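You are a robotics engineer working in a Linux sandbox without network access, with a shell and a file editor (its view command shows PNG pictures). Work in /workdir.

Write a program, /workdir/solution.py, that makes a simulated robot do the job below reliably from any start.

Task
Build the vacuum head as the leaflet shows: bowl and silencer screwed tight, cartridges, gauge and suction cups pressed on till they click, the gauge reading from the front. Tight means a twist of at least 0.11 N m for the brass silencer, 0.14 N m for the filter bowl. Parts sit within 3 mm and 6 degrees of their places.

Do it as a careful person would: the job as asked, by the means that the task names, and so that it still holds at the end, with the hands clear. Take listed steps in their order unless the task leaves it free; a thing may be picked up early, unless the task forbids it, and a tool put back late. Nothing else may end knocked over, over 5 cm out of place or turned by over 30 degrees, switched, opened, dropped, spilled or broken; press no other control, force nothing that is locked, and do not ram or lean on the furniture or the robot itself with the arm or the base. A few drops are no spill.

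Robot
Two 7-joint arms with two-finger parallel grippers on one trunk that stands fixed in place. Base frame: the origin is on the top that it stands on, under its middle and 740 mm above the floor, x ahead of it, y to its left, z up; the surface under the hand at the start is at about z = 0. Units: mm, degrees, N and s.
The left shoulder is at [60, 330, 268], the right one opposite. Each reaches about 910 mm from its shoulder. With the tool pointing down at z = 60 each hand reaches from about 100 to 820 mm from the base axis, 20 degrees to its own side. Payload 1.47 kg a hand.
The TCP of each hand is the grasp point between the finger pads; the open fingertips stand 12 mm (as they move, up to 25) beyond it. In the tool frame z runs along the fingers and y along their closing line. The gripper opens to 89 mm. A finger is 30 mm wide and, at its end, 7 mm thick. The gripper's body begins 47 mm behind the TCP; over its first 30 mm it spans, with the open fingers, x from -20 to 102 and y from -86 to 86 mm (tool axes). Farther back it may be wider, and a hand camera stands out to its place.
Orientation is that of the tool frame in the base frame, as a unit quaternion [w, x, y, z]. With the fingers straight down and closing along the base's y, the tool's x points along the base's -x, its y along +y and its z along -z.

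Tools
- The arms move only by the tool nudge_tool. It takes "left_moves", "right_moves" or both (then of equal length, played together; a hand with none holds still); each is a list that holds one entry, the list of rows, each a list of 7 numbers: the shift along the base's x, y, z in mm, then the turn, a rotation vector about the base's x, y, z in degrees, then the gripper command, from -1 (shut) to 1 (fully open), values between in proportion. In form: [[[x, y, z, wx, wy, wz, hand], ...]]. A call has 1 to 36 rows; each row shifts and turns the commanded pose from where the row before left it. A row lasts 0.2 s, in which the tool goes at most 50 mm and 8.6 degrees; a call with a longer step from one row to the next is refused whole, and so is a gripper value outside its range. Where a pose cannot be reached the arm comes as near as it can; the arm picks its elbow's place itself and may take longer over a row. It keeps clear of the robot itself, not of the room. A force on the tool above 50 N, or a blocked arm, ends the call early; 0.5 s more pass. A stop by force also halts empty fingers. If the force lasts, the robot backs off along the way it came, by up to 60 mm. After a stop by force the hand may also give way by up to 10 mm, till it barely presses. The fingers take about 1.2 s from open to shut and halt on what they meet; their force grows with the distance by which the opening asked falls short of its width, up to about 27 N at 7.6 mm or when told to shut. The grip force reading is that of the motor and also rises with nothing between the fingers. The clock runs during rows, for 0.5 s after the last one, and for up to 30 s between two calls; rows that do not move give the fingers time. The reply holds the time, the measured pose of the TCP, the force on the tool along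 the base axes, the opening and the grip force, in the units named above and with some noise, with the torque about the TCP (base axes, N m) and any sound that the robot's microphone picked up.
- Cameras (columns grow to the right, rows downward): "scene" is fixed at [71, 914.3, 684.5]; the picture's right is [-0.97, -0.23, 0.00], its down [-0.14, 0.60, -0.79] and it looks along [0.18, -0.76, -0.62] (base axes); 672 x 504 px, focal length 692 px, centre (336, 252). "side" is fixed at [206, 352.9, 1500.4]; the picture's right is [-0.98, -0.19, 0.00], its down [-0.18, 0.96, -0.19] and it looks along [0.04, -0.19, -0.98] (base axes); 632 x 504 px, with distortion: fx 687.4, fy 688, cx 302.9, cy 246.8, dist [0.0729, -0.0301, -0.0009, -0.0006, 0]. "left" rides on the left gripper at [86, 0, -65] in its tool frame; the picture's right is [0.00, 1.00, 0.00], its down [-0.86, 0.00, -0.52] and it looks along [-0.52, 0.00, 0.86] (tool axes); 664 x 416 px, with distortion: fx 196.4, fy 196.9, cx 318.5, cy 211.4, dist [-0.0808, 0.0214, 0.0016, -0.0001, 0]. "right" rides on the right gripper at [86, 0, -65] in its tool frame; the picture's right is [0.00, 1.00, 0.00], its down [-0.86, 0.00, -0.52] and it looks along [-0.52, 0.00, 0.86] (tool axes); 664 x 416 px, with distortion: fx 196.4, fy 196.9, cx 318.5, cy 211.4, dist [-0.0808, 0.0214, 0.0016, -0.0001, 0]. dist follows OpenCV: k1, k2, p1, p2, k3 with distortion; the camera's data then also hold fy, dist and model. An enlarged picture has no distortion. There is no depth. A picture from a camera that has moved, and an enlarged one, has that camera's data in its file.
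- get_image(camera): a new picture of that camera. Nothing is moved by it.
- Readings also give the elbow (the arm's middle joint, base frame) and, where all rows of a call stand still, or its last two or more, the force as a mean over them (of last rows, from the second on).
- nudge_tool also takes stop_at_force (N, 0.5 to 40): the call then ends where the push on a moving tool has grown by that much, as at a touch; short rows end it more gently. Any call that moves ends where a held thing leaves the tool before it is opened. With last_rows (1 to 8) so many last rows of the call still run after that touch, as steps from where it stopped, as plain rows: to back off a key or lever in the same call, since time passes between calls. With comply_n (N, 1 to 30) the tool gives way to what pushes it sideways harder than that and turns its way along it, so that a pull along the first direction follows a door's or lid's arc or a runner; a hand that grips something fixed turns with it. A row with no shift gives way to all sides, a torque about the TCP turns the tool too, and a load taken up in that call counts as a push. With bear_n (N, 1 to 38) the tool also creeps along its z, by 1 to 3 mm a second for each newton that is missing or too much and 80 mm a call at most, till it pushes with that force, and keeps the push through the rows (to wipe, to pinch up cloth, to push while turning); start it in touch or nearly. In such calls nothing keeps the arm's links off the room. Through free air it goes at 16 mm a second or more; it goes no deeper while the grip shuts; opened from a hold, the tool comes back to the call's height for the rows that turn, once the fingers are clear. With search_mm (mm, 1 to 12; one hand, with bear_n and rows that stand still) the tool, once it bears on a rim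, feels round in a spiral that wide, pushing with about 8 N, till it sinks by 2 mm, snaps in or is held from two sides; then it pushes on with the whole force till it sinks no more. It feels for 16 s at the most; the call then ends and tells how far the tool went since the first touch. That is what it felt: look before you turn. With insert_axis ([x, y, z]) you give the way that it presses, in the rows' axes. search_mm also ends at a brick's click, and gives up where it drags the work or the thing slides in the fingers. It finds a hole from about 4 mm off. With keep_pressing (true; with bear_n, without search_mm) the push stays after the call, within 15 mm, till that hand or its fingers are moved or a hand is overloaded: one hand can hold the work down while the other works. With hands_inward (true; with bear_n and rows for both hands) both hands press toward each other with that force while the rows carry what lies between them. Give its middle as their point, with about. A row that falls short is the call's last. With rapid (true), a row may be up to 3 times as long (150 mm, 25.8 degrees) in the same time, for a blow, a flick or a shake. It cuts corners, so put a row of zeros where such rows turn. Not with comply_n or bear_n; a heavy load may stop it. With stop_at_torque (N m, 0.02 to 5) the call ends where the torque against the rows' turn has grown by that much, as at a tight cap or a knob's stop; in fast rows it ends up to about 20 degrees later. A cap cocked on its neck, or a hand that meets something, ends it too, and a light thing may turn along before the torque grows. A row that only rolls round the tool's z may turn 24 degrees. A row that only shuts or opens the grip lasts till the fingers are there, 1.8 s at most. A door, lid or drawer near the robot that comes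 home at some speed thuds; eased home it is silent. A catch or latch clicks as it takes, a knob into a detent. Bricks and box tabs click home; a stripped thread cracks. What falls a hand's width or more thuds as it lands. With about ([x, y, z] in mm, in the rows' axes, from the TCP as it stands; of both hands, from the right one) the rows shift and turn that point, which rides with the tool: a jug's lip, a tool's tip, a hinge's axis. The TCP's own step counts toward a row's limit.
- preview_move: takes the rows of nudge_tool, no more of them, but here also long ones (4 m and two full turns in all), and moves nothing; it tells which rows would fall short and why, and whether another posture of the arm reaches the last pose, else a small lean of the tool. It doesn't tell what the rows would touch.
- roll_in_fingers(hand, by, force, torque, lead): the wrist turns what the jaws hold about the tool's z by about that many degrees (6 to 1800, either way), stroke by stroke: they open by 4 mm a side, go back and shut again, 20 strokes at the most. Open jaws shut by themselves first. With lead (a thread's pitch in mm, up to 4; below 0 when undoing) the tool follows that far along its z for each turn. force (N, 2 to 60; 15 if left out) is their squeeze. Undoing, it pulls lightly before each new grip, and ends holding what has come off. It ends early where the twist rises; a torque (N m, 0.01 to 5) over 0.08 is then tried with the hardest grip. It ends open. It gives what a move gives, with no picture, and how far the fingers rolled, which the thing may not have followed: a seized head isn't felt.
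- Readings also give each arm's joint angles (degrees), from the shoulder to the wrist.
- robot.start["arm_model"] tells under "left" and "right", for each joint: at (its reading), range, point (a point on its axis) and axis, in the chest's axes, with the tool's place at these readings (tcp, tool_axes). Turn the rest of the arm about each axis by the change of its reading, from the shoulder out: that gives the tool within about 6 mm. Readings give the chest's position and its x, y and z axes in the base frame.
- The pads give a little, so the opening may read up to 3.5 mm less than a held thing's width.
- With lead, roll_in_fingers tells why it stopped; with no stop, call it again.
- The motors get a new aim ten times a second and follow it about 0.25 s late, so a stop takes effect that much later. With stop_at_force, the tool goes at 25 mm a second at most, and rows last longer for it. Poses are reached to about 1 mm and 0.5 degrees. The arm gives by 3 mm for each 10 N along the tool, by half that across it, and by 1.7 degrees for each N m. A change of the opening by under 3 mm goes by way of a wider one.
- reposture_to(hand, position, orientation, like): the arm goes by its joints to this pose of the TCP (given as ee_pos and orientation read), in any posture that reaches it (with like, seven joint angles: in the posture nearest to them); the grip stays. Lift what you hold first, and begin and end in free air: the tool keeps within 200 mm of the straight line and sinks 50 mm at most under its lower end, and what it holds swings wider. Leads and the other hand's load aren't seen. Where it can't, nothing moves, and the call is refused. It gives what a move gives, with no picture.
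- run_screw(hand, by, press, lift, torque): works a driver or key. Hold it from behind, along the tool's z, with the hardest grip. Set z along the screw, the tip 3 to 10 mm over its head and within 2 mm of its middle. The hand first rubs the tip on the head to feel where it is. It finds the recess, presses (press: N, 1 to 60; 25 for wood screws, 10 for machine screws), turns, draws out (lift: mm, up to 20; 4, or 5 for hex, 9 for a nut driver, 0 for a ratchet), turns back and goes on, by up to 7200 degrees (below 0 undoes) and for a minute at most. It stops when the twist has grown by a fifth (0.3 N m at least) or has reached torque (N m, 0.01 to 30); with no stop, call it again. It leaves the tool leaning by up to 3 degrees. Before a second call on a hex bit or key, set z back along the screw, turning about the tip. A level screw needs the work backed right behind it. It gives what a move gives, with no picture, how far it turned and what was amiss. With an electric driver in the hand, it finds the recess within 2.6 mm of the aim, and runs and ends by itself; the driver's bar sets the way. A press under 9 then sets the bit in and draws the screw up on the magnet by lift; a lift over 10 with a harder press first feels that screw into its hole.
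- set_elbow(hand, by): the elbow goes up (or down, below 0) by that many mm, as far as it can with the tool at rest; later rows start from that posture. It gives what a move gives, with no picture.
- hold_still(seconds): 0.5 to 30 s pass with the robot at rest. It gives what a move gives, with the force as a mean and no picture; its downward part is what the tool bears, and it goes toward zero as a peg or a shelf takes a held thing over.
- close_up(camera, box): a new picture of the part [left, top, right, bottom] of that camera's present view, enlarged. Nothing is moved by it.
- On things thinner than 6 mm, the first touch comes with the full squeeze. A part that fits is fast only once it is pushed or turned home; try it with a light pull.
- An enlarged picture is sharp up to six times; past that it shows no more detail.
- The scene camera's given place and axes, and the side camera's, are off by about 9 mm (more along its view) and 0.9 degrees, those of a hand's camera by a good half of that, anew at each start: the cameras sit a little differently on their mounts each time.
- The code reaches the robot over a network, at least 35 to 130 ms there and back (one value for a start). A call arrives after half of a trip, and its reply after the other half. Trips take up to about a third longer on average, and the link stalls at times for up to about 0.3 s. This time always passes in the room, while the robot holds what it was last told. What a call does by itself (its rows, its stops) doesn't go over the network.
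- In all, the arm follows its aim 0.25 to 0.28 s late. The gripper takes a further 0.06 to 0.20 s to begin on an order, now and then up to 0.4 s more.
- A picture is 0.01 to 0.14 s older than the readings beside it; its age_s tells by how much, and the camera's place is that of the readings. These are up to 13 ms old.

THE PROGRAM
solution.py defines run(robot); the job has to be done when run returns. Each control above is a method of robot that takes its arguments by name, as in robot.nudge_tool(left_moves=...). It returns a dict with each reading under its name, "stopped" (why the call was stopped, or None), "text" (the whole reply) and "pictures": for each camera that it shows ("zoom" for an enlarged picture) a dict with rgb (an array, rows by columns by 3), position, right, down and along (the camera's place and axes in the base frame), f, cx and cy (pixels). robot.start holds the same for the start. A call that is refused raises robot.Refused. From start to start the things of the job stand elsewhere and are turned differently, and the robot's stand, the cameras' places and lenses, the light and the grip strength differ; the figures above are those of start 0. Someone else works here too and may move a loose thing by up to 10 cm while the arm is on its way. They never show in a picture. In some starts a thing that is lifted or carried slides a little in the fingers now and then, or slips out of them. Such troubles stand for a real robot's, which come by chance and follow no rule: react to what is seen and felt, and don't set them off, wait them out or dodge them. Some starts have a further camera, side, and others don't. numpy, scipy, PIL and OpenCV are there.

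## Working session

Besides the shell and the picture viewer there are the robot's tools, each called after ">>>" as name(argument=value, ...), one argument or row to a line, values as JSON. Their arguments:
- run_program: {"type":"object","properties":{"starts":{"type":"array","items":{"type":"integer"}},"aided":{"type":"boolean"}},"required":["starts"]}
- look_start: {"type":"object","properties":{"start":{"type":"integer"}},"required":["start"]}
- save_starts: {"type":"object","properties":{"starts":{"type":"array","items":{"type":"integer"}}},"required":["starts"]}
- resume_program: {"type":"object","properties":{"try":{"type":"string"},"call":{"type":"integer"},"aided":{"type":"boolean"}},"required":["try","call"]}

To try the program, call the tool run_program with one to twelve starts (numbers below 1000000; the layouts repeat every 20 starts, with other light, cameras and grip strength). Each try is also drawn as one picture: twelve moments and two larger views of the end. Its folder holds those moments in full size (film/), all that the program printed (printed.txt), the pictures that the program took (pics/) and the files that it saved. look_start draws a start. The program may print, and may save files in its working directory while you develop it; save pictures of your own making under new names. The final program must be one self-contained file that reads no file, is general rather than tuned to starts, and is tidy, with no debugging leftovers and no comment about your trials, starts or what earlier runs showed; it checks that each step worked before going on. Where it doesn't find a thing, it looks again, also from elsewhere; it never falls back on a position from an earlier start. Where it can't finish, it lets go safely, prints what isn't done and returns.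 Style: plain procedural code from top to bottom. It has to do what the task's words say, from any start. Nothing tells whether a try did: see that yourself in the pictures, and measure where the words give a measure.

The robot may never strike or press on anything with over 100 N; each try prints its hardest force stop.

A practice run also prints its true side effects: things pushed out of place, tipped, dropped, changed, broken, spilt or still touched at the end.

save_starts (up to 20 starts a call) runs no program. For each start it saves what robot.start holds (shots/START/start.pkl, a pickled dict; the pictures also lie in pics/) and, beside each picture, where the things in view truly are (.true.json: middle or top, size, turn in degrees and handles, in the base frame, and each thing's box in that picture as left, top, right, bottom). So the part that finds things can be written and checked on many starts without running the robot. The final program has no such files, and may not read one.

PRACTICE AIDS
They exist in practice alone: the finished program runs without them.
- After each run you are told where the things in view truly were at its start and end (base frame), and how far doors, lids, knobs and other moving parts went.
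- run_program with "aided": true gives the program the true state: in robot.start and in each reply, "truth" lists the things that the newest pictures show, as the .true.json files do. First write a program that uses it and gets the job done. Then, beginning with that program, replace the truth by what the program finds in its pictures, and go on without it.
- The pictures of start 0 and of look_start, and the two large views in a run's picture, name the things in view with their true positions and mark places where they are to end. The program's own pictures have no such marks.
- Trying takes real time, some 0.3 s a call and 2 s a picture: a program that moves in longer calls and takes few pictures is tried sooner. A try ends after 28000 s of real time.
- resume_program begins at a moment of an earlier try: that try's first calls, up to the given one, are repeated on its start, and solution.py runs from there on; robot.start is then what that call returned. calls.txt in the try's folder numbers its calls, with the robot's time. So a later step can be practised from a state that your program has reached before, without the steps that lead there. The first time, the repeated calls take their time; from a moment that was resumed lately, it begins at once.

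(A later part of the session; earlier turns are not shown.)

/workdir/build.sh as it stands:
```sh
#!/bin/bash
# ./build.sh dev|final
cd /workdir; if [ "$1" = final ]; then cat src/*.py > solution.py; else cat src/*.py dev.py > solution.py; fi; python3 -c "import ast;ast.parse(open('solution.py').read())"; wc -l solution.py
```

```bash
cd /workdir; cat src/70_handling.py src/90_main.py dev.py; cat lab.py
```

```text
# ---------------------------------------------------------------- picking and placing

HOVER = 8.0  # how far over its first touch a part is held for a last look
FRONT_DIAL = -135.0  # the needle's heading on the block when the gauge reads from the front


def same_part(fresh, part):
    """The part among those just seen, with its pose spun like the known one's; None if it has moved."""
    for new in fresh:
        if (new.kind is part.kind and np.linalg.norm(middle_of(new) - middle_of(part)) < 8.0
                and new.pose[:3, 2] @ part.pose[:3, 2] > 0.96):
            return new
    return None


def spun_to(pose, tool, held):
    """The part's pose turned about its own axis to suit this grip and tool pose."""
    wanted = np.linalg.inv(pose) @ tool @ held
    return pose @ frame(yaw=yaw_of(wanted))


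def grip_pose(part, tool, held):
    """The tool pose near this one that has the part in this grip."""
    spin = yaw_of(np.linalg.inv(part.pose) @ tool @ held)
    if part.kind is BAR or abs(part.pose[2, 2]) < 0.9:
        spin = 180.0 * round(spin / 180.0)
    return part.pose @ frame(yaw=spin) @ np.linalg.inv(held)


def descend(hand, goal, force=6.0):
    """Goes to the goal slowly; False if it touched something first."""
    return glide(hand, goal, 4.0, stop_at_force=force)


def rise(hand, by):
    glide(hand, shifted(cell.aim[hand], UP * by), 12.0)


def close_on(hand, kind, pose):
    """Shuts the fingers on the part at this pose and notes how it sits in them."""
    set_gap(hand, 0.0)
    if abs(finger_gap(hand) - kind.width) > 4.0:
        set_gap(hand, kind.width + SLACK)
        raise Trouble("the fingers did not close on the %s" % kind.name)
    held = np.linalg.inv(measured(hand)) @ pose
    held[1, 3] = 0.0
    cell.holding[hand] = SimpleNamespace(kind=kind, held=held, seen=held, dial=0.0)


def pick(move):
    """Looks at the part from above, comes down round it, looks again and grips it."""
    hand, kind = move.hand, move.part.kind
    travel(hand, over(move.grasp), kind.width + SLACK)
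    part = same_part(take_stock(look(hand, middle_of(move.part), 85.0)), move.part)
    cell.parts = [other for other in cell.parts if other is not move.part]
    if part is None:
        raise Trouble("the %s is not where it was" % kind.name)
    grasp = grip_pose(part, move.grasp, move.held)
    if crowding(grasp, hand_points(kind.width + SLACK - 2.0), obstacles(but=part)) == np.inf:
        raise Trouble("there is no room for that grip on the %s" % kind.name)
    glide(hand, over(grasp), 10.0)
    if not descend(hand, grasp):
        raise Trouble("the hand touched something on its way to the %s" % kind.name)
    settle(hand, grasp)
    view = look(hand, middle_of(part), 50.0 + kind.core[0] / 2)
    near = refined(view, kind, part.pose, fixtures())
    cell.parts = [other for other in cell.parts if other is not part]
    if near.score < 0.6 * LIKELY or np.linalg.norm(middle_of(near) - middle_of(part)) > 3.0:
        raise Trouble("the %s has moved" % kind.name)
    close_on(hand, kind, grip_pose(part, grasp, move.held) @ move.held)
    cell.holding[hand].seen = seen_in_hand(hand)[0]


def seen_in_hand(hand):
    """The held part's pose in the tool frame as the camera shows it, and how well that fits."""
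    load = cell.holding[hand]
    kind, tool = load.kind, measured(hand)
    view = look(hand, apply(tool @ load.seen, UP * kind.height / 2), 50.0 + kind.core[0] / 2)
    prisms, pivot = fixtures(), apply(load.seen, UP * kind.hold)

    def slid(x, z, angle):
        return tool @ frame(pivot + [x, 0.0, z], 0.0, angle) @ frame(-pivot) @ load.seen

    def best_from(start):
        pose = fit_outline(view, kind, lambda v: slid(*(start + v)), [3.0, 3.0, 3.0], prisms)
        return likeness(view, kind, pose, prisms), pose

    def roughly(start):
        _, pixels, normals, _ = seen_outline(view, kind, slid(*start))
        return (edge_strength(view, pixels, normals, blur_for(view, tool, 1.2)).mean()
                * colour_match(view, kind, slid(*start), np.zeros((1, 2)))[0])

    score, pose = best_from(np.zeros(3))
    if score < getattr(load, "score", 0.0) - 0.12:
        starts = [np.array([x, z, angle]) for x in np.arange(-12.0, 13.0, 3.0) for z in np.arange(-9.0, 19.0, 3.0)
                  for angle in np.arange(-30.0, 31.0, 10.0)]
        score, pose = max([(score, pose)] + [best_from(start) for start in sorted(starts, key=roughly)[-5:]],
                          key=lambda fit: fit[0])
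    load.score = getattr(load, "score", score)
    if kind is GAUGE:
        load.dial = dial_heading(view, pose)
    return np.linalg.inv(tool) @ pose, score


def has_part(hand):
    load = cell.holding[hand]
    return bool(load) and finger_gap(hand) > 0.4 * load.kind.width


def check_grip(hand):
    """Makes sure that the part is still in the fingers, and follows it if it has slid."""
    load = cell.holding[hand]
    if not has_part(hand):
        raise Trouble("the %s slipped out" % load.kind.name)
    seen, score = seen_in_hand(hand)
    ends = [[0.0, 0.0, 0.0], [load.kind.core[0], 0.0, load.kind.height]]
    if score > 0.6 * LIKELY and np.abs(apply(seen, ends) - apply(load.seen, ends)).max() > 1.0:
        load.held, load.seen = seen @ np.linalg.inv(load.seen) @ load.held, seen


def let_go(hand):
    """Opens the fingers a little and draws the hand up."""
    load, cell.holding[hand] = cell.holding[hand], None
    set_gap(hand, max(finger_gap(hand), load.kind.width) + SLACK - 2.0)
    rise(hand, 65.0)


def set_down(hand, goal):
    """Lowers the held part on to the table at this pose."""
    load = cell.holding[hand]
    travel(hand, shifted(goal @ np.linalg.inv(load.held), UP * 2 * HOVER))
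    check_grip(hand)
    glide(hand, shifted(goal @ np.linalg.inv(load.held), UP * HOVER), 8.0)
    glide(hand, shifted(goal @ np.linalg.inv(load.held), UP * -4.0), 0.8, stop_at_force=3.0)
    let_go(hand)
    take_stock(look(hand, goal[:3, 3] + UP * 15.0, 85.0))


# ---------------------------------------------------------------- fitting

def seat_of(step):
    return cell.block @ frame([*step.port, step.z])


def height_over(hand, seat):
    """How far the held part's foot is above the seat."""
    return (measured(hand) @ cell.holding[hand].held)[2, 3] - seat[2, 3]


def bear(hand, force, rows=4, **options):
    follow(hand, [cell.aim[hand]] * rows, bear_n=force, insert_axis=[0.0, 0.0, -1.0], **options)


def lined_up(hand, step, spin):
    """The tool pose that has the held part on its seat."""
    load = cell.holding[hand]
    if step.kind is GAUGE:
        spin = FRONT_DIAL - load.dial
    return seat_of(step) @ frame(yaw=spin) @ np.linalg.inv(load.held)


def insert(hand, step, spin):
    """Lowers the held part into its seat till it meets its thread, its catch or its stop."""
    seat = seat_of(step)
    for _ in range(3):
        check_grip(hand)
        home = lined_up(hand, step, spin)
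        hover = shifted(home, UP * (step.entry + HOVER))
        glide(hand, hover, 8.0)
        settle(hand, hover, 0.35)
        for _ in range(3):
            rest = height_over(hand, seat) - step.stop
            if rest > 1.5 and has_part(hand):
                glide(hand, shifted(cell.aim[hand], -UP * (rest + 3.0)), 3.0 if rest > 40 else 1.5, stop_at_force=5.0)
            if height_over(hand, seat) - step.stop > 1.5 and has_part(hand):
                bear(hand, 10.0, search_mm=5.0)
        if not has_part(hand) or height_over(hand, seat) - step.stop < 2.5:
            return
        glide(hand, at_height(cell.aim[hand], hover[2, 3]), 6.0)
    raise Trouble("the %s did not go in" % step.kind.name)


def press_home(hand, step):
    """Pushes the part till it clicks."""
    for force in (14.0, 19.0, 23.0, 26.0):
        if "snap" not in cell.heard and has_part(hand):
            bear(hand, force, 6)


def screw_home(hand, step):
    """Regrips the part squarely and turns it in till it is tight."""
    kind, seat = step.kind, seat_of(step)
    cell.holding[hand] = None
    set_gap(hand, kind.width + 9.0)
    yaw = yaw_and_pitch(viewpoint(hand, seat[:3, 3], 100.0, yaw_and_pitch(cell.aim[hand])[0]))[0]
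    outward = heading(seat[:3, 3] - cell.shoulder[hand])
    yaw = outward + np.clip(wrap(yaw - outward), -80.0, 80.0)
    square = frame(seat[:3, 3] + UP * step.stop, yaw) @ np.linalg.inv(grip_on(kind, 0.0, 0.0))
    glide(hand, square, 5.0)
    settle(hand, square, 0.35)
    turned, needed = 0.0, 360.0 * step.stop / step.lead
    while turned < needed + 720.0:
        cell.reply = cell.robot.roll_in_fingers(hand=hand, by=360.0, force=27.0, torque=step.torque, lead=step.lead)
        cell.aim[hand], cell.gap[hand] = measured(hand), finger_gap(hand)
        turned += abs(cell.reply["fingers rolled"])
        if cell.reply["stopped"]:
            return "torque" in cell.reply["stopped"]
    return False


def seen_over_seat(hand, step, spin):
    """How far above its seat the camera shows the part; None if it is not on the seat."""
    kind, seat, prisms = step.kind, seat_of(step) @ frame(yaw=spin), fixtures()
    view = look(hand, seat[:3, 3] + UP * kind.height / 2, 55.0 + kind.core[0] / 2)
    heights = np.arange(-2.0, step.entry + 3.0)
    rough = max(heights, key=lambda z: likeness(view, kind, shifted(seat, UP * z), prisms))
    pose = fit_outline(view, kind, lambda v: shifted(seat, v + UP * rough), [0.1, 0.1, 50.0], prisms, (1.5, 1.0))
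    return pose[2, 3] - seat[2, 3] if likeness(view, kind, pose, prisms) > 0.7 * LIKELY else None


def fit_held(hand, step, move):
    """Takes the held part to its seat and makes it fast."""
    spin = yaw_of(np.linalg.inv(seat_of(step)) @ move.goal)
    travel(hand, shifted(lined_up(hand, step, spin), UP * (step.entry + HOVER)))
    cell.heard = ""
    insert(hand, step, spin)
    if step.lead:
        fast = screw_home(hand, step)
        rise(hand, 65.0)
    else:
        if step.clicks:
            press_home(hand, step)
        fast = "snap" in cell.heard or not step.clicks
        let_go(hand)
    height = seen_over_seat(hand, step, spin)
    print("%s: fast %s, height %s" % (step.kind.name, fast, height and round(height, 1)))
    cell.fitted.append(SimpleNamespace(kind=step.kind, pose=seat_of(step)))
    return True


# ---------------------------------------------------------------- the job

def leaflet_steps():
    """The parts in the leaflet's order: the seat, and how far over it a part first touches and first stops."""
    def step(kind, port, z, entry, stop=0.0, clicks=False, lead=0.0, torque=0.0):
        return SimpleNamespace(kind=kind, port=port, z=z, entry=entry, stop=stop, clicks=clicks, lead=lead,
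                               torque=torque)

    return ([step(ELEMENT, FILTER_PORT, 50.0, 23.0),
             step(SILENCER, SILENCER_PORT, 40.0, 10.0, 5.0, lead=1.5, torque=0.16),
             step(BOWL, FILTER_PORT, 50.0, 36.0, 6.0, lead=2.0, torque=0.19)]
            + [step(CARTRIDGE, port, 29.0, 21.0, 7.0, clicks=True) for port in GREEN_PORTS]
            + [step(GAUGE, GAUGE_PORT, 32.0, 18.0, 7.0, clicks=True)]
            + [step(SLEEVE, post, 50.0, 70.0) for post in POSTS[::-1]]
            + [step(BAR, (0.0, y), 90.0, 30.0) for y in (135.0, -135.0)]
            + [step(CUP, post, 102.0, 18.0, 6.0, clicks=True) for post in POSTS])


def recover(hand):
    """After a step went wrong: gets the hand free, empty and up."""
    if cell.holding[hand]:
        let_go(hand)
    else:
        rise(hand, max(140.0 - cell.aim[hand][2, 3], 1.0))


def carry_out(step):
    """Fits one part, looking again and retrying as needed."""
    last_seen = None
    for _ in range(10):
        try:
            if last_seen is not None or not known(step.kind):
                search([step.kind], last_seen)
            move = next_move(step)
            if move is None:
                cell.parts = []
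                search(KINDS)
                continue
            last_seen = middle_of(move.part)
            pick(move)
            if not move.to_seat:
                set_down(move.hand, move.goal)
                last_seen = move.goal[:3, 3]
            elif fit_held(move.hand, step, move):
                return True
        except Trouble as trouble:
            print("retrying:", trouble)
            last_seen = measured(cell.hand)[:3, 3]
            recover(cell.hand)
    return False


def run(robot):
    connect(robot)
    steps = leaflet_steps()
    try:
        look_round()
        while steps and carry_out(steps[0]):
            steps.pop(0)
    except (Trouble, robot.Refused) as trouble:
        print("stopped:", trouble)
        recover(cell.hand)
    for hand in sorted(HANDS, key=lambda hand: hand != cell.hand):
        park(hand)
    print("not done: " + ", ".join(step.kind.name for step in steps) if steps else "the vacuum head is built")


# ======== development logger (not part of the final program)
import pickle as _pickle, time as _time, sys as _sys, builtins as _b
_LOG, _CALLS, _EV = [], [], []
def _stack():
    f, names = _sys._getframe(2), []
    while f and f.f_code.co_name not in ('run', '_run'):
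        if not f.f_code.co_name.startswith(('_', '<')): names.append(f.f_code.co_name)
        f = f.f_back
    return '<'.join(names[:4])
def _plain(p): return dict(kind=p.kind.name, **{k: v for k, v in p.__dict__.items() if k != 'kind'})
def print(*a):
    t = '%4.0f #%d v%d ' % (cell.reply['clock'], len(_CALLS), len(_LOG)) + ' '.join(map(str, a)); _EV.append(t)
    open('events.txt', 'a').write(t + '\n')
class _Robot:
    def __init__(s, r): s.r, s.start, s.Refused, s.truth = r, r.start, r.Refused, None
    def __getattr__(s, name):
        def call(**kw):
            rec = dict(name=name, kw=kw, where=_stack(), nview=len(_LOG)); _CALLS.append(rec)
            r = getattr(s.r, name)(**kw)
            rec['reply'] = {k: v for k, v in r.items() if k not in ('pictures', 'arm_model')}
            if name == 'close_up': s.truth = r.get('truth')
            return r
        return call
_look = look
def look(hand, target, radius):
    v = _look(hand, target, radius)
    d = dict(v.__dict__); d['rgb'] = cv2.imencode('.png', v.rgb)[1]; d['cache'] = {}
    f = _sys._getframe(1)
    d.update(tag=f.f_code.co_name + '<' + f.f_back.f_code.co_name, truth=cell.robot.truth, clock=cell.reply['clock'], target=target, ncall=len(_CALLS),
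             parts=[_plain(p) for p in cell.parts], fitted=[_plain(p) for p in cell.fitted], block=cell.block,
             holding=cell.holding[hand] and _plain(cell.holding[hand]))
    _LOG.append(d)
    return v
_next_move = next_move
def next_move(step):
    t = _time.time(); n = len(_CALLS); m = _next_move(step)
    print('PLAN', step.kind.name, m and '%s seat=%d cost %.1f at %s grasp %s release %s' % (m.hand, m.to_seat, m.cost, middle_of(m.part).round(), np.round(yaw_and_pitch(m.grasp)), np.round(yaw_and_pitch(m.release))), 'calls', len(_CALLS) - n, '%.1fs' % (_time.time() - t))
    return m
_fit_rings = fit_rings
def fit_rings(views, block):
    b, a = _fit_rings(views, block); print('CAL', views[0].hand, b[:2, 3].round(2), round(yaw_of(b), 2), cell.mount_error[views[0].hand].round(1), round(a, 2)); return b, a
_seen_in_hand = seen_in_hand
def seen_in_hand(hand):
    l = cell.holding[hand]; s, sc = _seen_in_hand(hand); d = np.linalg.inv(l.seen) @ s
    print('  inhand', l.kind.name, 'dx %.1f dz %.1f tilt %.1f score %.2f gap %.1f' % (d[0, 3], d[2, 3], tilt_of(d), sc, finger_gap(hand)), 'dial %.0f' % l.dial if l.kind is GAUGE else ''); return s, sc
_run = run
def run(robot):
    t0 = _time.time()
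    try:
        _run(_Robot(robot))
    finally:
        keep = {k: v for k, v in cell.__dict__.items() if k in ('block', 'block_for', 'leaflet', 'mount_error', 'shoulder', 'camera_in_tool', 'table_colour')}
        _pickle.dump(dict(views=_LOG, calls=_CALLS, cell=keep, start={k: v for k, v in robot.start.items()}), open('log.pkl', 'wb'))
        _b.print('real %.0f sim %.0f retries %d |' % (_time.time() - t0, cell.reply['clock'], sum('retrying' in e for e in _EV)), _EV[-1] if _EV else '')
"""offline helpers: load src + a log"""
import pickle, glob, json, numpy as np, cv2
from types import SimpleNamespace
G={}
def src(files=None):
    code=''.join(open(f).read()+'\n' for f in (files or sorted(glob.glob('src/*.py'))))
    open('/tmp/_sol.py','w').write(code)
    exec(compile(code,'/tmp/_sol.py','exec'),G)
    return G
def load(run):
    d=pickle.load(open(f'runs/{run}/log.pkl','rb'))
    views=[]
    for i,v in enumerate(d['views']):
        v=dict(v); v['rgb']=cv2.imdecode(v['rgb'],cv2.IMREAD_COLOR); v['cache']={}; v['index']=i
        views.append(SimpleNamespace(**v))
    class R: start=d['start']
    G['connect'](R)
    for k,x in d['cell'].items(): setattr(G['cell'],k,x)
    return views,d
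def save(name,rgb): cv2.imwrite(name,rgb[...,::-1] if rgb.ndim==3 else rgb)
def mont(name,ims,cols,w):
    ims=[cv2.resize(i,(w,int(round(w*ims[0].shape[0]/ims[0].shape[1]))),interpolation=cv2.INTER_AREA) for i in ims]
    while len(ims)%cols: ims.append(np.zeros_like(ims[0]))
    save(name,np.vstack([np.hstack(ims[i:i+cols]) for i in range(0,len(ims),cols)]))
def label(im,t):
    im=im.copy(); cv2.putText(im,t,(8,int(im.shape[1]/28)),0,im.shape[1]/900,(255,0,0),max(1,im.shape[1]//450)); return im
def load008(r):
    V,d=load(r)
    for k,x in pickle.load(open('cal008.pkl','rb'))[r].items(): setattr(G['cell'],k,x)
    return V,d
np.set_printoptions(precision=2,suppress=True,linewidth=150)
NAMES={'filter element':'ELEMENT','orange buffer sleeve':'SLEEVE','filter bowl':'BOWL','blue suction cup':'CUP','tie bar':'BAR','ejector cartridge':'CARTRIDGE','vacuum gauge':'GAUGE','brass silencer':'SILENCER'}
def overlay(v,parts,k=2,text=True):
    im=cv2.resize(v.rgb,None,fx=k,fy=k,interpolation=cv2.INTER_CUBIC)
    for p in parts:
        _,px,_,_=G['seen_outline'](v,p.kind,p.pose,G['fixtures']())
        for q in px*k+(k-1)/2: cv2.circle(im,tuple(q.round().astype(int)),1,(255,255,0),-1)
        q=G['project'](v,G['middle_of'](p))*k
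        if text: cv2.putText(im,f'{p.kind.name.split()[-1]} {p.score:.2f}',(int(q[0])+20,int(q[1])-20),0,.4*k,(255,0,0),k)
    return im
def versus(p,truth):
    T=[t for t in truth if G[NAMES[t['name']]] is p.kind]
    if not T: return np.array([99.,99,99]),None
    t=min(T,key=lambda t:np.linalg.norm(G['middle_of'](p)-t['centre']))
    return G['middle_of'](p)-t['centre'],t
```

```bash
cd /workdir; ./build.sh dev
```

```text
1598 solution.py
```

>>> run_program(
  starts=[0,4,8,9],
  aided=true,
)

```text
start 0: the program ran to its end; ended at 849 s after 411 calls; force stops 0; side effects: none; picture: runs/009_start0/film.png
truly, at the start (base frame, mm): filter element middle [210.0, 363.0, 18.0], turned 31.0 degrees; orange buffer sleeve middle [120.0, 239.0, 20.0], turned -164.0 degrees; orange buffer sleeve middle [345.0, 479.0, 20.0], turned -87.0 degrees; orange buffer sleeve middle [400.0, 305.0, 20.0], turned -50.0 degrees; orange buffer sleeve middle [515.0, 383.0, 20.0], turned -85.0 degrees; tie bar middle [214.0, 236.0, 6.0], turned -127.0 degrees; tie bar middle [173.0, -147.0, 6.0], turned 153.0 degrees; ejector cartridge middle [223.0, 128.0, 26.0], turned -90.0 degrees; ejector cartridge middle [223.0, 80.0, 26.0], turned -90.0 degrees; brass silencer middle [223.0, 32.0, 34.0], turned -90.0 degrees; vacuum gauge middle [223.0, -24.0, 27.0], turned -90.0 degrees; filter bowl middle [467.0, 285.0, 22.0], turned 103.0 degrees; blue suction cup middle [275.0, -190.0, 21.0], turned -88.0 degrees; blue suction cup middle [388.0, -215.0, 21.0], turned -104.0 degrees; blue suction cup middle [470.0, -187.0, 21.0], turned 101.0 degrees; blue suction cup middle [563.0, -272.0, 21.0], turned -41.0 degrees
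truly, at the end (base frame, mm): filter element middle [398.0, 95.0, 68.0], turned 27.0 degrees; orange buffer sleeve middle [405.0, 185.0, 70.0], turned -164.0 degrees; orange buffer sleeve middle [331.0, 185.0, 70.0], turned -90.0 degrees; orange buffer sleeve middle [331.0, -85.0, 70.0], turned -51.0 degrees; orange buffer sleeve middle [405.0, -85.0, 70.0], turned -84.0 degrees; tie bar middle [368.0, 185.0, 96.0], turned -89.0 degrees; tie bar middle [368.0, -85.0, 96.0], turned -90.0 degrees; ejector cartridge middle [336.0, 54.0, 51.0], turned -97.0 degrees; ejector cartridge middle [336.0, 118.0, 51.0], turned -75.0 degrees; brass silencer middle [402.0, 15.0, 64.0], turned -90.0 degrees; vacuum gauge middle [338.0, -14.0, 55.0], turned -92.0 degrees; filter bowl middle [398.0, 95.0, 72.0], turned 111.0 degrees; blue suction cup middle [405.0, 185.0, 124.0], turned -88.0 degrees; blue suction cup middle [331.0, 185.0, 124.0], turned -104.0 degrees; blue suction cup middle [405.0, -85.0, 124.0], turned 105.0 degrees; blue suction cup middle [331.0, -85.0, 124.0], turned -41.0 degrees
real 1194 sim 849 retries 0 |  849 #411 v92 the vacuum head is built

start 4: the program ran to its end; ended at 831 s after 407 calls; force stops 0; side effects: none; picture: runs/009_start4/film.png
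truly, at the start (base frame, mm): filter element middle [527.0, 76.0, 18.0], turned -19.0 degrees; orange buffer sleeve middle [489.0, 401.0, 20.0], turned -177.0 degrees; orange buffer sleeve middle [332.0, 315.0, 20.0], turned 173.0 degrees; orange buffer sleeve middle [403.0, 295.0, 20.0], turned -77.0 degrees; orange buffer sleeve middle [309.0, 228.0, 20.0], turned -129.0 degrees; tie bar middle [242.0, 304.0, 6.0], turned 92.0 degrees; tie bar middle [326.0, -249.0, 6.0], turned 179.0 degrees; ejector cartridge middle [273.0, 128.0, 26.0], turned -90.0 degrees; ejector cartridge middle [273.0, 80.0, 26.0], turned -90.0 degrees; brass silencer middle [273.0, 32.0, 34.0], turned -90.0 degrees; vacuum gauge middle [273.0, -24.0, 27.0], turned -90.0 degrees; filter bowl middle [470.0, 345.0, 22.0], turned -69.0 degrees; blue suction cup middle [415.0, -206.0, 21.0], turned -63.0 degrees; blue suction cup middle [405.0, -306.0, 21.0], turned -98.0 degrees; blue suction cup middle [495.0, -213.0, 21.0], turned -88.0 degrees; blue suction cup middle [509.0, -300.0, 21.0], turned -58.0 degrees
truly, at the end (base frame, mm): filter element middle [448.0, 95.0, 68.0], turned -6.0 degrees; orange buffer sleeve middle [381.0, 185.0, 70.0], turned 178.0 degrees; orange buffer sleeve middle [455.0, 185.0, 70.0], turned 167.0 degrees; orange buffer sleeve middle [381.0, -85.0, 70.0], turned -73.0 degrees; orange buffer sleeve middle [455.0, -85.0, 70.0], turned -135.0 degrees; tie bar middle [418.0, 185.0, 96.0], turned 90.0 degrees; tie bar middle [418.0, -85.0, 96.0], turned 90.0 degrees; ejector cartridge middle [386.0, 118.0, 51.0], turned -71.0 degrees; ejector cartridge middle [386.0, 54.0, 51.0], turned -90.0 degrees; brass silencer middle [452.0, 15.0, 64.0], turned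 -82.0 degrees; vacuum gauge middle [388.0, -14.0, 55.0], turned -85.0 degrees; filter bowl middle [448.0, 95.0, 72.0], turned -67.0 degrees; blue suction cup middle [455.0, 185.0, 124.0], turned -63.0 degrees; blue suction cup middle [455.0, -85.0, 124.0], turned -99.0 degrees; blue suction cup middle [381.0, 185.0, 124.0], turned -88.0 degrees; blue suction cup middle [381.0, -85.0, 124.0], turned -51.0 degrees
real 1131 sim 831 retries 0 |  831 #407 v92 the vacuum head is built

start 8: the program ran to its end; ended at 784 s after 395 calls; force stops 0; side effects: none; picture: runs/009_start8/film.png
truly, at the start (base frame, mm): filter element middle [232.0, 349.0, 18.0], turned 141.0 degrees; orange buffer sleeve middle [515.0, 249.0, 20.0], turned 99.0 degrees; orange buffer sleeve middle [518.0, 200.0, 20.0], turned 100.0 degrees; orange buffer sleeve middle [541.0, -34.0, 20.0], turned 171.0 degrees; orange buffer sleeve middle [599.0, 262.0, 20.0], turned 0.0 degrees; tie bar middle [349.0, 268.0, 6.0], turned 66.0 degrees; tie bar middle [287.0, -396.0, 6.0], turned 100.0 degrees; ejector cartridge middle [273.0, 78.0, 26.0], turned -90.0 degrees; ejector cartridge middle [273.0, 30.0, 26.0], turned -90.0 degrees; brass silencer middle [273.0, -18.0, 34.0], turned -90.0 degrees; vacuum gauge middle [273.0, -74.0, 27.0], turned -90.0 degrees; filter bowl middle [484.0, 327.0, 22.0], turned -50.0 degrees; blue suction cup middle [286.0, -264.0, 21.0], turned -128.0 degrees; blue suction cup middle [367.0, -321.0, 21.0], turned -92.0 degrees; blue suction cup middle [524.0, -216.0, 21.0], turned -84.0 degrees; blue suction cup middle [419.0, -250.0, 21.0], turned 65.0 degrees
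truly, at the end (base frame, mm): filter element middle [448.0, 45.0, 68.0], turned 136.0 degrees; orange buffer sleeve middle [381.0, 135.0, 70.0], turned 104.0 degrees; orange buffer sleeve middle [455.0, -135.0, 70.0], turned 101.0 degrees; orange buffer sleeve middle [381.0, -135.0, 70.0], turned 172.0 degrees; orange buffer sleeve middle [455.0, 135.0, 70.0], turned -5.0 degrees; tie bar middle [418.0, 135.0, 96.0], turned 90.0 degrees; tie bar middle [418.0, -135.0, 96.0], turned 90.0 degrees; ejector cartridge middle [386.0, 68.0, 51.0], turned -59.0 degrees; ejector cartridge middle [386.0, 4.0, 51.0], turned -90.0 degrees; brass silencer middle [452.0, -35.0, 64.0], turned -84.0 degrees; vacuum gauge middle [388.0, -64.0, 55.0], turned -93.0 degrees; filter bowl middle [448.0, 45.0, 72.0], turned -46.0 degrees; blue suction cup middle [455.0, 135.0, 124.0], turned -129.0 degrees; blue suction cup middle [367.0, -321.0, 21.0], turned -92.0 degrees; blue suction cup middle [404.0, 103.0, 69.0], turned 42.0 degrees; blue suction cup middle [419.0, -250.0, 21.0], turned 65.0 degrees
real 1072 sim 784 retries 11 |  784 #395 v83 not done: suction cup, suction cup, suction cup

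start 9: the program ran to its end; ended at 787 s after 446 calls; force stops 0; side effects: none; picture: runs/009_start9/film.png
truly, at the start (base frame, mm): filter element middle [408.0, 270.0, 18.0], turned -158.0 degrees; orange buffer sleeve middle [164.0, 310.0, 20.0], turned 44.0 degrees; orange buffer sleeve middle [513.0, 292.0, 20.0], turned -30.0 degrees; orange buffer sleeve middle [381.0, 360.0, 20.0], turned -84.0 degrees; orange buffer sleeve middle [531.0, 231.0, 20.0], turned 85.0 degrees; tie bar middle [200.0, 155.0, 6.0], turned 166.0 degrees; tie bar middle [165.0, -20.0, 6.0], turned -49.0 degrees; ejector cartridge middle [273.0, 78.0, 26.0], turned -90.0 degrees; ejector cartridge middle [273.0, 30.0, 26.0], turned -90.0 degrees; brass silencer middle [273.0, -18.0, 34.0], turned -90.0 degrees; vacuum gauge middle [273.0, -74.0, 27.0], turned -90.0 degrees; filter bowl middle [504.0, 437.0, 22.0], turned 158.0 degrees; blue suction cup middle [390.0, -232.0, 21.0], turned -90.0 degrees; blue suction cup middle [415.0, -338.0, 21.0], turned -54.0 degrees; blue suction cup middle [568.0, -214.0, 21.0], turned -79.0 degrees; blue suction cup middle [499.0, -271.0, 21.0], turned -129.0 degrees
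truly, at the end (base frame, mm): filter element middle [448.0, 45.0, 68.0], turned -163.0 degrees; orange buffer sleeve middle [455.0, 135.0, 70.0], turned 4.0 degrees; orange buffer sleeve middle [455.0, -135.0, 70.0], turned -30.0 degrees; orange buffer sleeve middle [381.0, 135.0, 70.0], turned -79.0 degrees; orange buffer sleeve middle [381.0, -135.0, 70.0], turned 78.0 degrees; tie bar middle [418.0, 135.0, 96.0], turned 90.0 degrees; tie bar middle [418.0, -135.0, 96.0], turned -90.0 degrees; ejector cartridge middle [386.0, 68.0, 52.0], turned -72.0 degrees; ejector cartridge middle [389.0, 28.0, 61.0], turned -7.0 degrees; brass silencer middle [457.0, -12.0, 61.0], turned -14.0 degrees; vacuum gauge middle [388.0, -64.0, 55.0], turned -84.0 degrees; filter bowl middle [448.0, 45.0, 72.0], turned 161.0 degrees; blue suction cup middle [381.0, 135.0, 124.0], turned -90.0 degrees; blue suction cup middle [381.0, -135.0, 124.0], turned -60.0 degrees; blue suction cup middle [455.0, 135.0, 124.0], turned -79.0 degrees; blue suction cup middle [455.0, -135.0, 124.0], turned -125.0 degrees
real 1140 sim 787 retries 1 |  787 #446 v95 the vacuum head is built
```

```bash
cd /workdir; ls runs/009_start0; cat runs/009_start0/events.txt; echo; cat runs/009_start9/events.txt
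```

```text
calls.txt
events.txt
film
film.png
log.pkl
pics
printed.txt
solution.py
  29 #10 v4 CAL right [368.24  49.71] 0.09 [ 0.4 -1.3  3.3 -0.2  0.3 -0.3  0. ] 1.0
  61 #24 v10 CAL left [368.71  49.44] 0.06 [ 2.8  2.1  5.8  0.5  1.  -0.2  0. ] 1.0
  95 #33 v12 PLAN filter element right seat=1 cost 5.0 at [211. 362.  18.] grasp [65. 15.] release [60. 15.] calls 4 22.3s
 113 #42 v15   inhand filter element dx -0.6 dz -1.5 tilt -0.6 score 0.24 gap 23.8 
 119 #44 v16   inhand filter element dx -1.5 dz -1.1 tilt 0.6 score 0.41 gap 23.8 
 137 #54 v17 filter element: fast True, height -1.0
 137 #56 v17 PLAN silencer right seat=1 cost 0.9 at [224.  32.  34.] grasp [93.  0.] release [90.  0.] calls 2 1.6s
 148 #63 v20   inhand silencer dx -4.6 dz -2.9 tilt 1.2 score 0.38 gap 20.6 
 151 #65 v21   inhand silencer dx -0.1 dz 0.2 tilt 0.8 score 0.46 gap 20.6 
 251 #80 v22 silencer: fast True, height -1.6
 256 #83 v22 PLAN filter bowl left seat=1 cost 1.8 at [468. 284.  22.] grasp [-3.  0.] release [0. 0.] calls 3 6.0s
 268 #92 v25   inhand filter bowl dx -3.0 dz -1.9 tilt -0.3 score 0.41 gap 40.4 
 273 #94 v26   inhand filter bowl dx -1.0 dz -0.8 tilt -0.3 score 0.39 gap 40.4 
 376 #108 v27 filter bowl: fast True, height -1.0
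 376 #110 v27 PLAN cartridge left seat=1 cost 8.5 at [223.  80.  25.] grasp [-75.   0.] release [-60.   0.] calls 2 2.7s
 386 #117 v30   inhand cartridge dx 0.6 dz -0.3 tilt -2.6 score 0.39 gap 20.8 
 390 #119 v31   inhand cartridge dx -2.7 dz -2.1 tilt -0.0 score 0.35 gap 20.8 
 406 #130 v32 cartridge: fast True, height -1.3
 406 #132 v32 PLAN cartridge left seat=1 cost 8.5 at [223. 127.  25.] grasp [-85. -15.] release [-90. -15.] calls 2 1.4s
 418 #143 v35   inhand cartridge dx -1.8 dz -0.4 tilt 1.2 score 0.46 gap 20.8 
 422 #145 v36   inhand cartridge dx 0.5 dz 0.5 tilt -0.1 score 0.42 gap 20.8 
 448 #155 v37 cartridge: fast True, height 1.4
 448 #157 v37 PLAN gauge left seat=1 cost 0.7 at [223. -24.  27.] grasp [-95.   0.] release [-95.   0.] calls 2 1.7s
 461 #167 v40   inhand gauge dx -0.7 dz -0.7 tilt -0.4 score 0.57 gap 39.4 dial 322
 465 #169 v41   inhand gauge dx -1.5 dz -1.3 tilt 0.2 score 0.49 gap 39.4 dial 322
 474 #175 v42 gauge: fast True, height 0.1
 474 #177 v42 PLAN sleeve left seat=1 cost 2.1 at [402. 304.  20.] grasp [2. 0.] release [0. 0.] calls 2 4.0s
 488 #184 v45   inhand sleeve dx -0.6 dz -0.7 tilt 0.1 score 0.34 gap 21.7 
 494 #186 v46   inhand sleeve dx -0.1 dz -0.3 tilt -0.3 score 0.46 gap 21.7 
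 513 #194 v47 sleeve: fast True, height 0.6
 513 #196 v47 PLAN sleeve left seat=1 cost 2.5 at [515. 382.  20.] grasp [-1.  0.] release [0. 0.] calls 2 3.4s
 526 #204 v50   inhand sleeve dx -1.7 dz -1.8 tilt -0.0 score 0.43 gap 22.1 
 533 #206 v51   inhand sleeve dx -0.2 dz -0.1 tilt -0.7 score 0.43 gap 22.1 
 548 #216 v52 sleeve: fast True, height -0.4
 548 #218 v52 PLAN sleeve left seat=1 cost 1.6 at [346. 478.  20.] grasp [18.  0.] release [15.  0.] calls 2 2.6s
 560 #225 v55   inhand sleeve dx -1.9 dz -2.1 tilt -0.3 score 0.42 gap 21.3 
 566 #227 v56   inhand sleeve dx 0.3 dz -0.1 tilt -0.0 score 0.38 gap 21.3 
 587 #237 v57 sleeve: fast True, height -0.4
 591 #254 v57 PLAN sleeve left seat=1 cost 8.4 at [122. 236.  20.] grasp [-60. -30.] release [-60. -30.] calls 17 36.6s
 605 #262 v60   inhand sleeve dx -1.8 dz -0.7 tilt -0.1 score 0.62 gap 21.1 
 610 #264 v61   inhand sleeve dx -0.0 dz 0.5 tilt 0.1 score 0.67 gap 21.1 
 624 #273 v62 sleeve: fast True, height 0.0
 628 #276 v62 PLAN tie bar right seat=1 cost 2.5 at [210. 239.   6.] grasp [-37.   0.] release [0. 0.] calls 3 5.8s
 644 #285 v65   inhand tie bar dx -1.5 dz -0.2 tilt -0.1 score 0.70 gap 27.9 
 648 #287 v66   inhand tie bar dx -0.1 dz -0.3 tilt -0.0 score 0.70 gap 27.9 
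 659 #294 v67 tie bar: fast True, height -1.1
 664 #297 v67 PLAN tie bar left seat=1 cost 2.4 at [ 174. -147.    6.] grasp [-117.    0.] release [0. 0.] calls 3 6.1s
 680 #307 v70   inhand tie bar dx -1.7 dz 0.2 tilt -0.3 score 0.67 gap 28.0 
 686 #309 v71   inhand tie bar dx -0.9 dz -1.8 tilt 0.8 score 0.68 gap 28.0 
 716 #319 v72 tie bar: fast True, height 0.0
 716 #321 v72 PLAN suction cup left seat=1 cost 2.1 at [ 276. -192.   21.] grasp [-0.  0.] release [0. 0.] calls 2 4.4s
 728 #329 v75   inhand suction cup dx -1.2 dz -0.9 tilt 0.1 score 0.52 gap 40.4 
 734 #331 v76   inhand suction cup dx -0.4 dz -0.8 tilt 0.4 score 0.54 gap 40.4 
 747 #340 v77 suction cup: fast True, height -0.2
 747 #342 v77 PLAN suction cup left seat=1 cost 2.1 at [ 389. -216.   21.] grasp [-0.  0.] release [0. 0.] calls 2 3.7s
 760 #350 v80   inhand suction cup dx -1.5 dz -1.3 tilt 0.3 score 0.44 gap 39.1 
 766 #352 v81   inhand suction cup dx -0.4 dz -0.3 tilt 0.2 score 0.49 gap 39.1 
 779 #362 v82 suction cup: fast True, height -0.5
 783 #365 v82 PLAN suction cup right seat=1 cost 1.5 at [ 471. -188.   21.] grasp [57.  0.] release [60.  0.] calls 3 6.4s
 798 #376 v85   inhand suction cup dx 0.4 dz -0.1 tilt -0.7 score 0.63 gap 38.9 
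 802 #378 v86   inhand suction cup dx -0.9 dz -0.6 tilt 0.7 score 0.68 gap 38.9 
 815 #388 v87 suction cup: fast True, height -0.5
 815 #390 v87 PLAN suction cup right seat=1 cost 1.6 at [ 563. -272.   21.] grasp [-0.  0.] release [0. 0.] calls 2 1.5s
 827 #398 v90   inhand suction cup dx 0.4 dz -0.3 tilt -0.8 score 0.56 gap 39.8 
 832 #400 v91   inhand suction cup dx -1.1 dz -0.7 tilt 0.7 score 0.62 gap 39.8 
 845 #410 v92 suction cup: fast True, height -0.1
 849 #411 v92 the vacuum head is built

  30 #10 v4 CAL right [4.18e+02 1.00e-02] -0.08 [ 5.1  1.   5.2 -0.1 -0.2 -0.3  0. ] 1.0
  62 #24 v10 CAL left [4.1725e+02 2.0000e-01] 0.14 [6.3 6.5 9.9 0.1 0.6 0.2 0. ] 1.0
  74 #31 v12 PLAN filter element left seat=1 cost 1.2 at [407. 271.  18.] grasp [-55.   0.] release [-60.   0.] calls 2 13.7s
 105 #41 v15   inhand filter element dx -2.3 dz -2.6 tilt -1.1 score 0.25 gap 22.9 
 111 #43 v16   inhand filter element dx 0.1 dz -0.5 tilt -0.6 score 0.19 gap 22.9 
 128 #51 v17 filter element: fast True, height 0.2
 128 #53 v17 PLAN silencer left seat=1 cost 1.2 at [273. -17.  34.] grasp [-95.   0.] release [-90.   0.] calls 2 1.6s
 140 #61 v20   inhand silencer dx -5.7 dz -3.6 tilt 1.9 score 0.47 gap 20.8 
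 143 #63 v21   inhand silencer dx -7.8 dz -3.6 tilt 5.0 score 0.37 gap 20.8 
 157 #76 v22 silencer: fast False, height None
 157 #78 v22 PLAN filter bowl left seat=1 cost 2.0 at [502. 437.  22.] grasp [17.  0.] release [15.  0.] calls 2 1.6s
 172 #87 v24 retrying: the filter bowl has moved
 177 #92 v25 PLAN filter bowl left seat=1 cost 2.0 at [553. 436.  22.] grasp [60.  0.] release [60.  0.] calls 2 1.4s
 191 #103 v28   inhand filter bowl dx -0.9 dz -0.9 tilt -1.6 score 0.38 gap 40.7 
 198 #105 v29   inhand filter bowl dx -1.9 dz -2.0 tilt -0.3 score 0.33 gap 40.7 
 305 #122 v30 filter bowl: fast True, height -0.9
 305 #124 v30 PLAN cartridge left seat=1 cost 8.5 at [273.  79.  25.] grasp [-79.   0.] release [-60.   0.] calls 2 3.1s
 317 #132 v33   inhand cartridge dx -1.1 dz -0.8 tilt -0.1 score 0.49 gap 20.4 
 320 #134 v34   inhand cartridge dx -0.7 dz -0.5 tilt 0.3 score 0.44 gap 20.4 
 346 #144 v35 cartridge: fast True, height 2.5
 346 #146 v35 PLAN cartridge left seat=1 cost 8.4 at [273.  31.  25.] grasp [-90.   0.] release [-90.   0.] calls 2 1.6s
 357 #154 v38   inhand cartridge dx 0.3 dz -2.4 tilt -5.5 score 0.38 gap 20.9 
 360 #156 v39   inhand cartridge dx -19.3 dz -17.5 tilt 23.5 score 0.37 gap 20.9 
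 381 #169 v40 cartridge: fast False, height None
 381 #171 v40 PLAN gauge left seat=1 cost 0.7 at [272. -73.  27.] grasp [-87.   0.] release [-87.   0.] calls 2 2.1s
 391 #179 v43   inhand gauge dx -1.4 dz -1.0 tilt -0.3 score 0.59 gap 40.1 dial 310
 394 #181 v44   inhand gauge dx -2.3 dz -1.7 tilt 1.2 score 0.48 gap 40.1 dial 306
 411 #191 v45 gauge: fast True, height 0.3
 411 #193 v45 PLAN sleeve left seat=1 cost 2.1 at [530. 232.  20.] grasp [-54.   0.] release [-60.   0.] calls 2 4.9s
 427 #204 v48   inhand sleeve dx -1.9 dz -2.3 tilt -0.8 score 0.51 gap 21.5 
 434 #206 v49   inhand sleeve dx 0.6 dz 0.3 tilt -0.5 score 0.52 gap 21.5 
 448 #216 v50 sleeve: fast True, height -0.5
 448 #218 v50 PLAN sleeve left seat=1 cost 2.3 at [512. 292.  20.] grasp [-16.   0.] release [-15.   0.] calls 2 3.1s
 464 #229 v53   inhand sleeve dx -1.0 dz -1.2 tilt 0.9 score 0.52 gap 21.1 
 470 #231 v54   inhand sleeve dx -0.2 dz 0.0 tilt -0.4 score 0.51 gap 21.1 
 490 #241 v55 sleeve: fast True, height 1.3
 490 #243 v55 PLAN sleeve left seat=1 cost 1.3 at [380. 361.  20.] grasp [-50.   0.] release [-45.   0.] calls 2 2.4s
 505 #253 v58   inhand sleeve dx -1.8 dz -1.9 tilt -0.0 score 0.52 gap 22.2 
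 510 #255 v59   inhand sleeve dx -1.1 dz -1.6 tilt -0.5 score 0.52 gap 22.2 
 525 #265 v60 sleeve: fast True, height 0.1
 529 #281 v60 PLAN sleeve right seat=1 cost 8.9 at [163. 310.  20.] grasp [ -5. -30.] release [-45. -30.] calls 16 28.9s
 548 #292 v63   inhand sleeve dx -2.3 dz -0.1 tilt 0.8 score 0.58 gap 21.5 
 554 #294 v64   inhand sleeve dx -0.6 dz -0.3 tilt 0.1 score 0.62 gap 21.5 
 568 #304 v65 sleeve: fast True, height 0.7
 568 #306 v65 PLAN tie bar right seat=1 cost 1.6 at [200. 156.   6.] grasp [76.  0.] release [-0.  0.] calls 2 1.6s
 584 #317 v68   inhand tie bar dx -1.5 dz -0.7 tilt 0.3 score 0.81 gap 27.8 
 590 #319 v69   inhand tie bar dx -0.4 dz -1.7 tilt 0.7 score 0.58 gap 27.8 
 603 #328 v70 tie bar: fast True, height 0.2
 603 #330 v70 PLAN tie bar right seat=1 cost 1.7 at [164. -20.   6.] grasp [41.  0.] release [-0.  0.] calls 2 1.2s
 617 #341 v73   inhand tie bar dx -0.8 dz -0.3 tilt 0.0 score 0.77 gap 28.5 
 622 #343 v74   inhand tie bar dx -0.5 dz -0.7 tilt 0.3 score 0.61 gap 28.5 
 653 #353 v75 tie bar: fast True, height -0.6
 653 #355 v75 PLAN suction cup right seat=1 cost 1.9 at [ 567. -215.   21.] grasp [-45.   0.] release [-45.   0.] calls 2 4.4s
 667 #365 v78   inhand suction cup dx 0.1 dz -0.2 tilt -0.5 score 0.61 gap 40.4 
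 674 #367 v79   inhand suction cup dx -0.7 dz -0.1 tilt 0.4 score 0.60 gap 40.4 
 685 #375 v80 suction cup: fast True, height -0.3
 685 #377 v80 PLAN suction cup right seat=1 cost 1.9 at [ 390. -233.   21.] grasp [-30.   0.] release [-30.   0.] calls 2 3.8s
 698 #385 v83   inhand suction cup dx 0.3 dz 0.0 tilt -0.4 score 0.62 gap 40.2 
 704 #387 v84   inhand suction cup dx -0.4 dz -0.8 tilt 0.5 score 0.61 gap 40.2 
 717 #397 v85 suction cup: fast True, height -0.1
 717 #399 v85 PLAN suction cup right seat=1 cost 0.9 at [ 499. -271.   21.] grasp [86.  0.] release [90.  0.] calls 2 2.4s
 732 #409 v88   inhand suction cup dx 0.4 dz -0.5 tilt -0.6 score 0.57 gap 40.6 
 737 #411 v89   inhand suction cup dx -1.1 dz -0.1 tilt 0.7 score 0.65 gap 40.6 
 750 #421 v90 suction cup: fast True, height -0.2
 750 #423 v90 PLAN suction cup right seat=1 cost 1.2 at [ 415. -337.   21.] grasp [-9.  0.] release [-15.   0.] calls 2 1.5s
 766 #434 v93   inhand suction cup dx 0.1 dz -0.4 tilt -0.2 score 0.58 gap 39.2 
 771 #436 v94   inhand suction cup dx -0.7 dz -0.5 tilt 0.5 score 0.59 gap 39.2 
 783 #445 v95 suction cup: fast True, height -0.2
 787 #446 v95 the vacuum head is built
```

```bash
cd /workdir; grep -v "dx -\?0.[0-4] dz -\?0.[0-4]" runs/009_start8/events.txt; echo; grep -v "inhand\|PLAN" runs/009_start4/events.txt
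```

```text
  30 #10 v4 CAL right [417.94  -0.93] -0.13 [-1.6  2.8  4.7 -0.5 -0.2  0.1  0.1] 1.0
  64 #24 v10 CAL left [ 4.1881e+02 -2.7000e-01] 0.14 [ 0.2  0.7  6.3  0.2  0.  -0.5 -0.3] 1.0
  97 #32 v12 PLAN filter element right seat=1 cost 5.2 at [232. 349.  18.] grasp [65. 15.] release [60. 15.] calls 3 16.3s
 116 #43 v15   inhand filter element dx 1.1 dz 0.5 tilt -0.2 score 0.19 gap 22.7 
 123 #45 v16   inhand filter element dx -0.1 dz 1.0 tilt 0.0 score 0.25 gap 22.7 
 135 #54 v17 filter element: fast True, height -1.8
 135 #56 v17 PLAN silencer right seat=1 cost 0.9 at [274. -17.  34.] grasp [90.  0.] release [90.  0.] calls 2 1.7s
 147 #64 v20   inhand silencer dx -5.4 dz -2.3 tilt 3.2 score 0.39 gap 20.6 
 151 #66 v21   inhand silencer dx 1.1 dz 0.5 tilt -0.4 score 0.39 gap 20.6 
 257 #81 v22 silencer: fast True, height -1.5
 262 #84 v22 PLAN filter bowl left seat=1 cost 2.2 at [484. 328.  22.] grasp [-0.  0.] release [-0.  0.] calls 3 6.0s
 275 #94 v25   inhand filter bowl dx -2.7 dz -1.7 tilt -0.1 score 0.48 gap 40.3 
 281 #96 v26   inhand filter bowl dx -0.3 dz -0.6 tilt -0.9 score 0.44 gap 40.3 
 381 #106 v27 filter bowl: fast True, height -1.4
 381 #108 v27 PLAN cartridge left seat=1 cost 8.5 at [274.  78.  25.] grasp [-91.   0.] release [-60.   0.] calls 2 2.8s
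 391 #115 v30   inhand cartridge dx -0.7 dz -0.2 tilt -0.1 score 0.45 gap 21.0 
 395 #117 v31   inhand cartridge dx -0.3 dz -0.5 tilt 0.4 score 0.46 gap 21.0 
 419 #127 v32 cartridge: fast True, height 2.5
 419 #129 v32 PLAN cartridge left seat=1 cost 8.4 at [274.  30.  25.] grasp [-90.   0.] release [-90.   0.] calls 2 2.0s
 429 #136 v35   inhand cartridge dx 0.5 dz 0.1 tilt -1.5 score 0.38 gap 20.7 
 432 #138 v36   inhand cartridge dx -2.3 dz -1.5 tilt 0.8 score 0.36 gap 20.7 
 444 #145 v37 cartridge: fast True, height -0.1
 444 #147 v37 PLAN gauge left seat=1 cost 0.7 at [273. -75.  27.] grasp [-100.    0.] release [-101.    0.] calls 2 1.6s
 457 #157 v40   inhand gauge dx -2.2 dz -1.4 tilt 0.2 score 0.46 gap 39.3 dial 329
 471 #166 v42 gauge: fast True, height 0.5
 471 #168 v42 PLAN sleeve left seat=1 cost 1.1 at [541. -33.  20.] grasp [-135.    0.] release [-135.    0.] calls 2 4.4s
 484 #176 v45   inhand sleeve dx -2.8 dz -2.0 tilt 0.3 score 0.57 gap 22.0 
 504 #188 v47 sleeve: fast True, height -0.6
 504 #190 v47 PLAN sleeve left seat=1 cost 1.8 at [519. 201.  20.] grasp [-60.   0.] release [-60.   0.] calls 2 3.2s
 517 #197 v50   inhand sleeve dx -2.5 dz -1.9 tilt 0.2 score 0.54 gap 21.7 
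 523 #199 v51   inhand sleeve dx 0.5 dz 0.5 tilt -1.0 score 0.47 gap 21.7 
 538 #209 v52 sleeve: fast True, height -1.0
 538 #211 v52 PLAN sleeve left seat=1 cost 1.0 at [516. 248.  20.] grasp [-49.   0.] release [-45.   0.] calls 2 3.0s
 552 #220 v55   inhand sleeve dx -2.1 dz -1.7 tilt -0.8 score 0.49 gap 22.0 
 570 #231 v57 sleeve: fast True, height 0.5
 570 #233 v57 PLAN sleeve left seat=1 cost 1.2 at [599. 262.  20.] grasp [86.  0.] release [60.  0.] calls 2 1.7s
 584 #241 v59 retrying: the sleeve has moved
 588 #246 v60 PLAN sleeve left seat=1 cost 6.9 at [663. 234.  20.] grasp [ 91. -30.] release [ 90. -30.] calls 2 1.9s
 602 #255 v63   inhand sleeve dx -1.6 dz 0.2 tilt 0.5 score 0.53 gap 22.1 
 619 #263 v65 sleeve: fast True, height -0.2
 619 #265 v65 PLAN tie bar left seat=1 cost 1.0 at [349. 268.   6.] grasp [-24.   0.] release [0. 0.] calls 2 1.7s
 635 #276 v68   inhand tie bar dx -0.9 dz -0.4 tilt -0.1 score 0.71 gap 27.9 
 653 #287 v70 tie bar: fast True, height -0.3
 657 #290 v70 PLAN tie bar right seat=1 cost 5.3 at [ 287. -397.    6.] grasp [  9. -15.] release [  0. -15.] calls 3 5.0s
 668 #298 v73   inhand tie bar dx -1.9 dz -0.9 tilt 2.3 score 0.38 gap 27.8 
 674 #300 v74   inhand tie bar dx -8.4 dz -4.4 tilt 0.1 score 0.48 gap 27.8 
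 690 #310 v75 tie bar: fast True, height -0.8
 699 #341 v75 PLAN suction cup left seat=1 cost 3.0 at [ 286. -265.   21.] grasp [0. 0.] release [-0.  0.] calls 31 27.6s
 716 #352 v78   inhand suction cup dx 0.6 dz -0.2 tilt -0.9 score 0.58 gap 40.2 
 723 #354 v79   inhand suction cup dx -1.5 dz -0.5 tilt 1.0 score 0.62 gap 40.2 
 735 #362 v80 suction cup: fast True, height -0.2
 741 #365 v80 PLAN suction cup right seat=1 cost 2.7 at [ 524. -214.   21.] grasp [41.  0.] release [45.  0.] calls 3 8.3s
 753 #373 v83   inhand suction cup dx 0.6 dz 0.3 tilt -0.3 score 0.49 gap 39.9 
 759 #374 v83 retrying: the right arm fell short
 762 #377 v83 retrying: the right arm fell short
 764 #379 v83 retrying: the right arm fell short
 766 #381 v83 retrying: the right arm fell short
 768 #383 v83 retrying: the right arm fell short
 770 #385 v83 retrying: the right arm fell short
 772 #387 v83 retrying: the right arm fell short
 774 #389 v83 retrying: the right arm fell short
 776 #391 v83 retrying: the right arm fell short
 779 #393 v83 retrying: the right arm fell short
 784 #395 v83 not done: suction cup, suction cup, suction cup

  30 #10 v4 CAL right [417.81  50.44] 0.08 [-5.4  1.   1.4 -0.2  0.3  0.1  0. ] 1.0
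  62 #24 v10 CAL left [418.07  49.49] -0.1 [ 4.1 -1.2  5.7 -0.2 -0.4  0.1  0. ] 1.0
 129 #54 v17 filter element: fast True, height -0.7
 250 #80 v22 silencer: fast True, height -2.5
 379 #112 v27 filter bowl: fast True, height -1.7
 422 #137 v32 cartridge: fast True, height 0.1
 448 #156 v37 cartridge: fast True, height -1.8
 476 #178 v42 gauge: fast True, height -0.7
 511 #200 v47 sleeve: fast True, height -0.4
 543 #220 v52 sleeve: fast True, height -0.7
 579 #242 v57 sleeve: fast True, height 0.8
 607 #261 v62 sleeve: fast True, height 0.7
 654 #287 v67 tie bar: fast True, height -0.8
 686 #310 v72 tie bar: fast True, height -0.8
 719 #331 v77 suction cup: fast True, height -0.3
 757 #356 v82 suction cup: fast True, height -0.7
 792 #381 v87 suction cup: fast True, height -0.1
 827 #406 v92 suction cup: fast True, height -0.1
 831 #407 v92 the vacuum head is built
```

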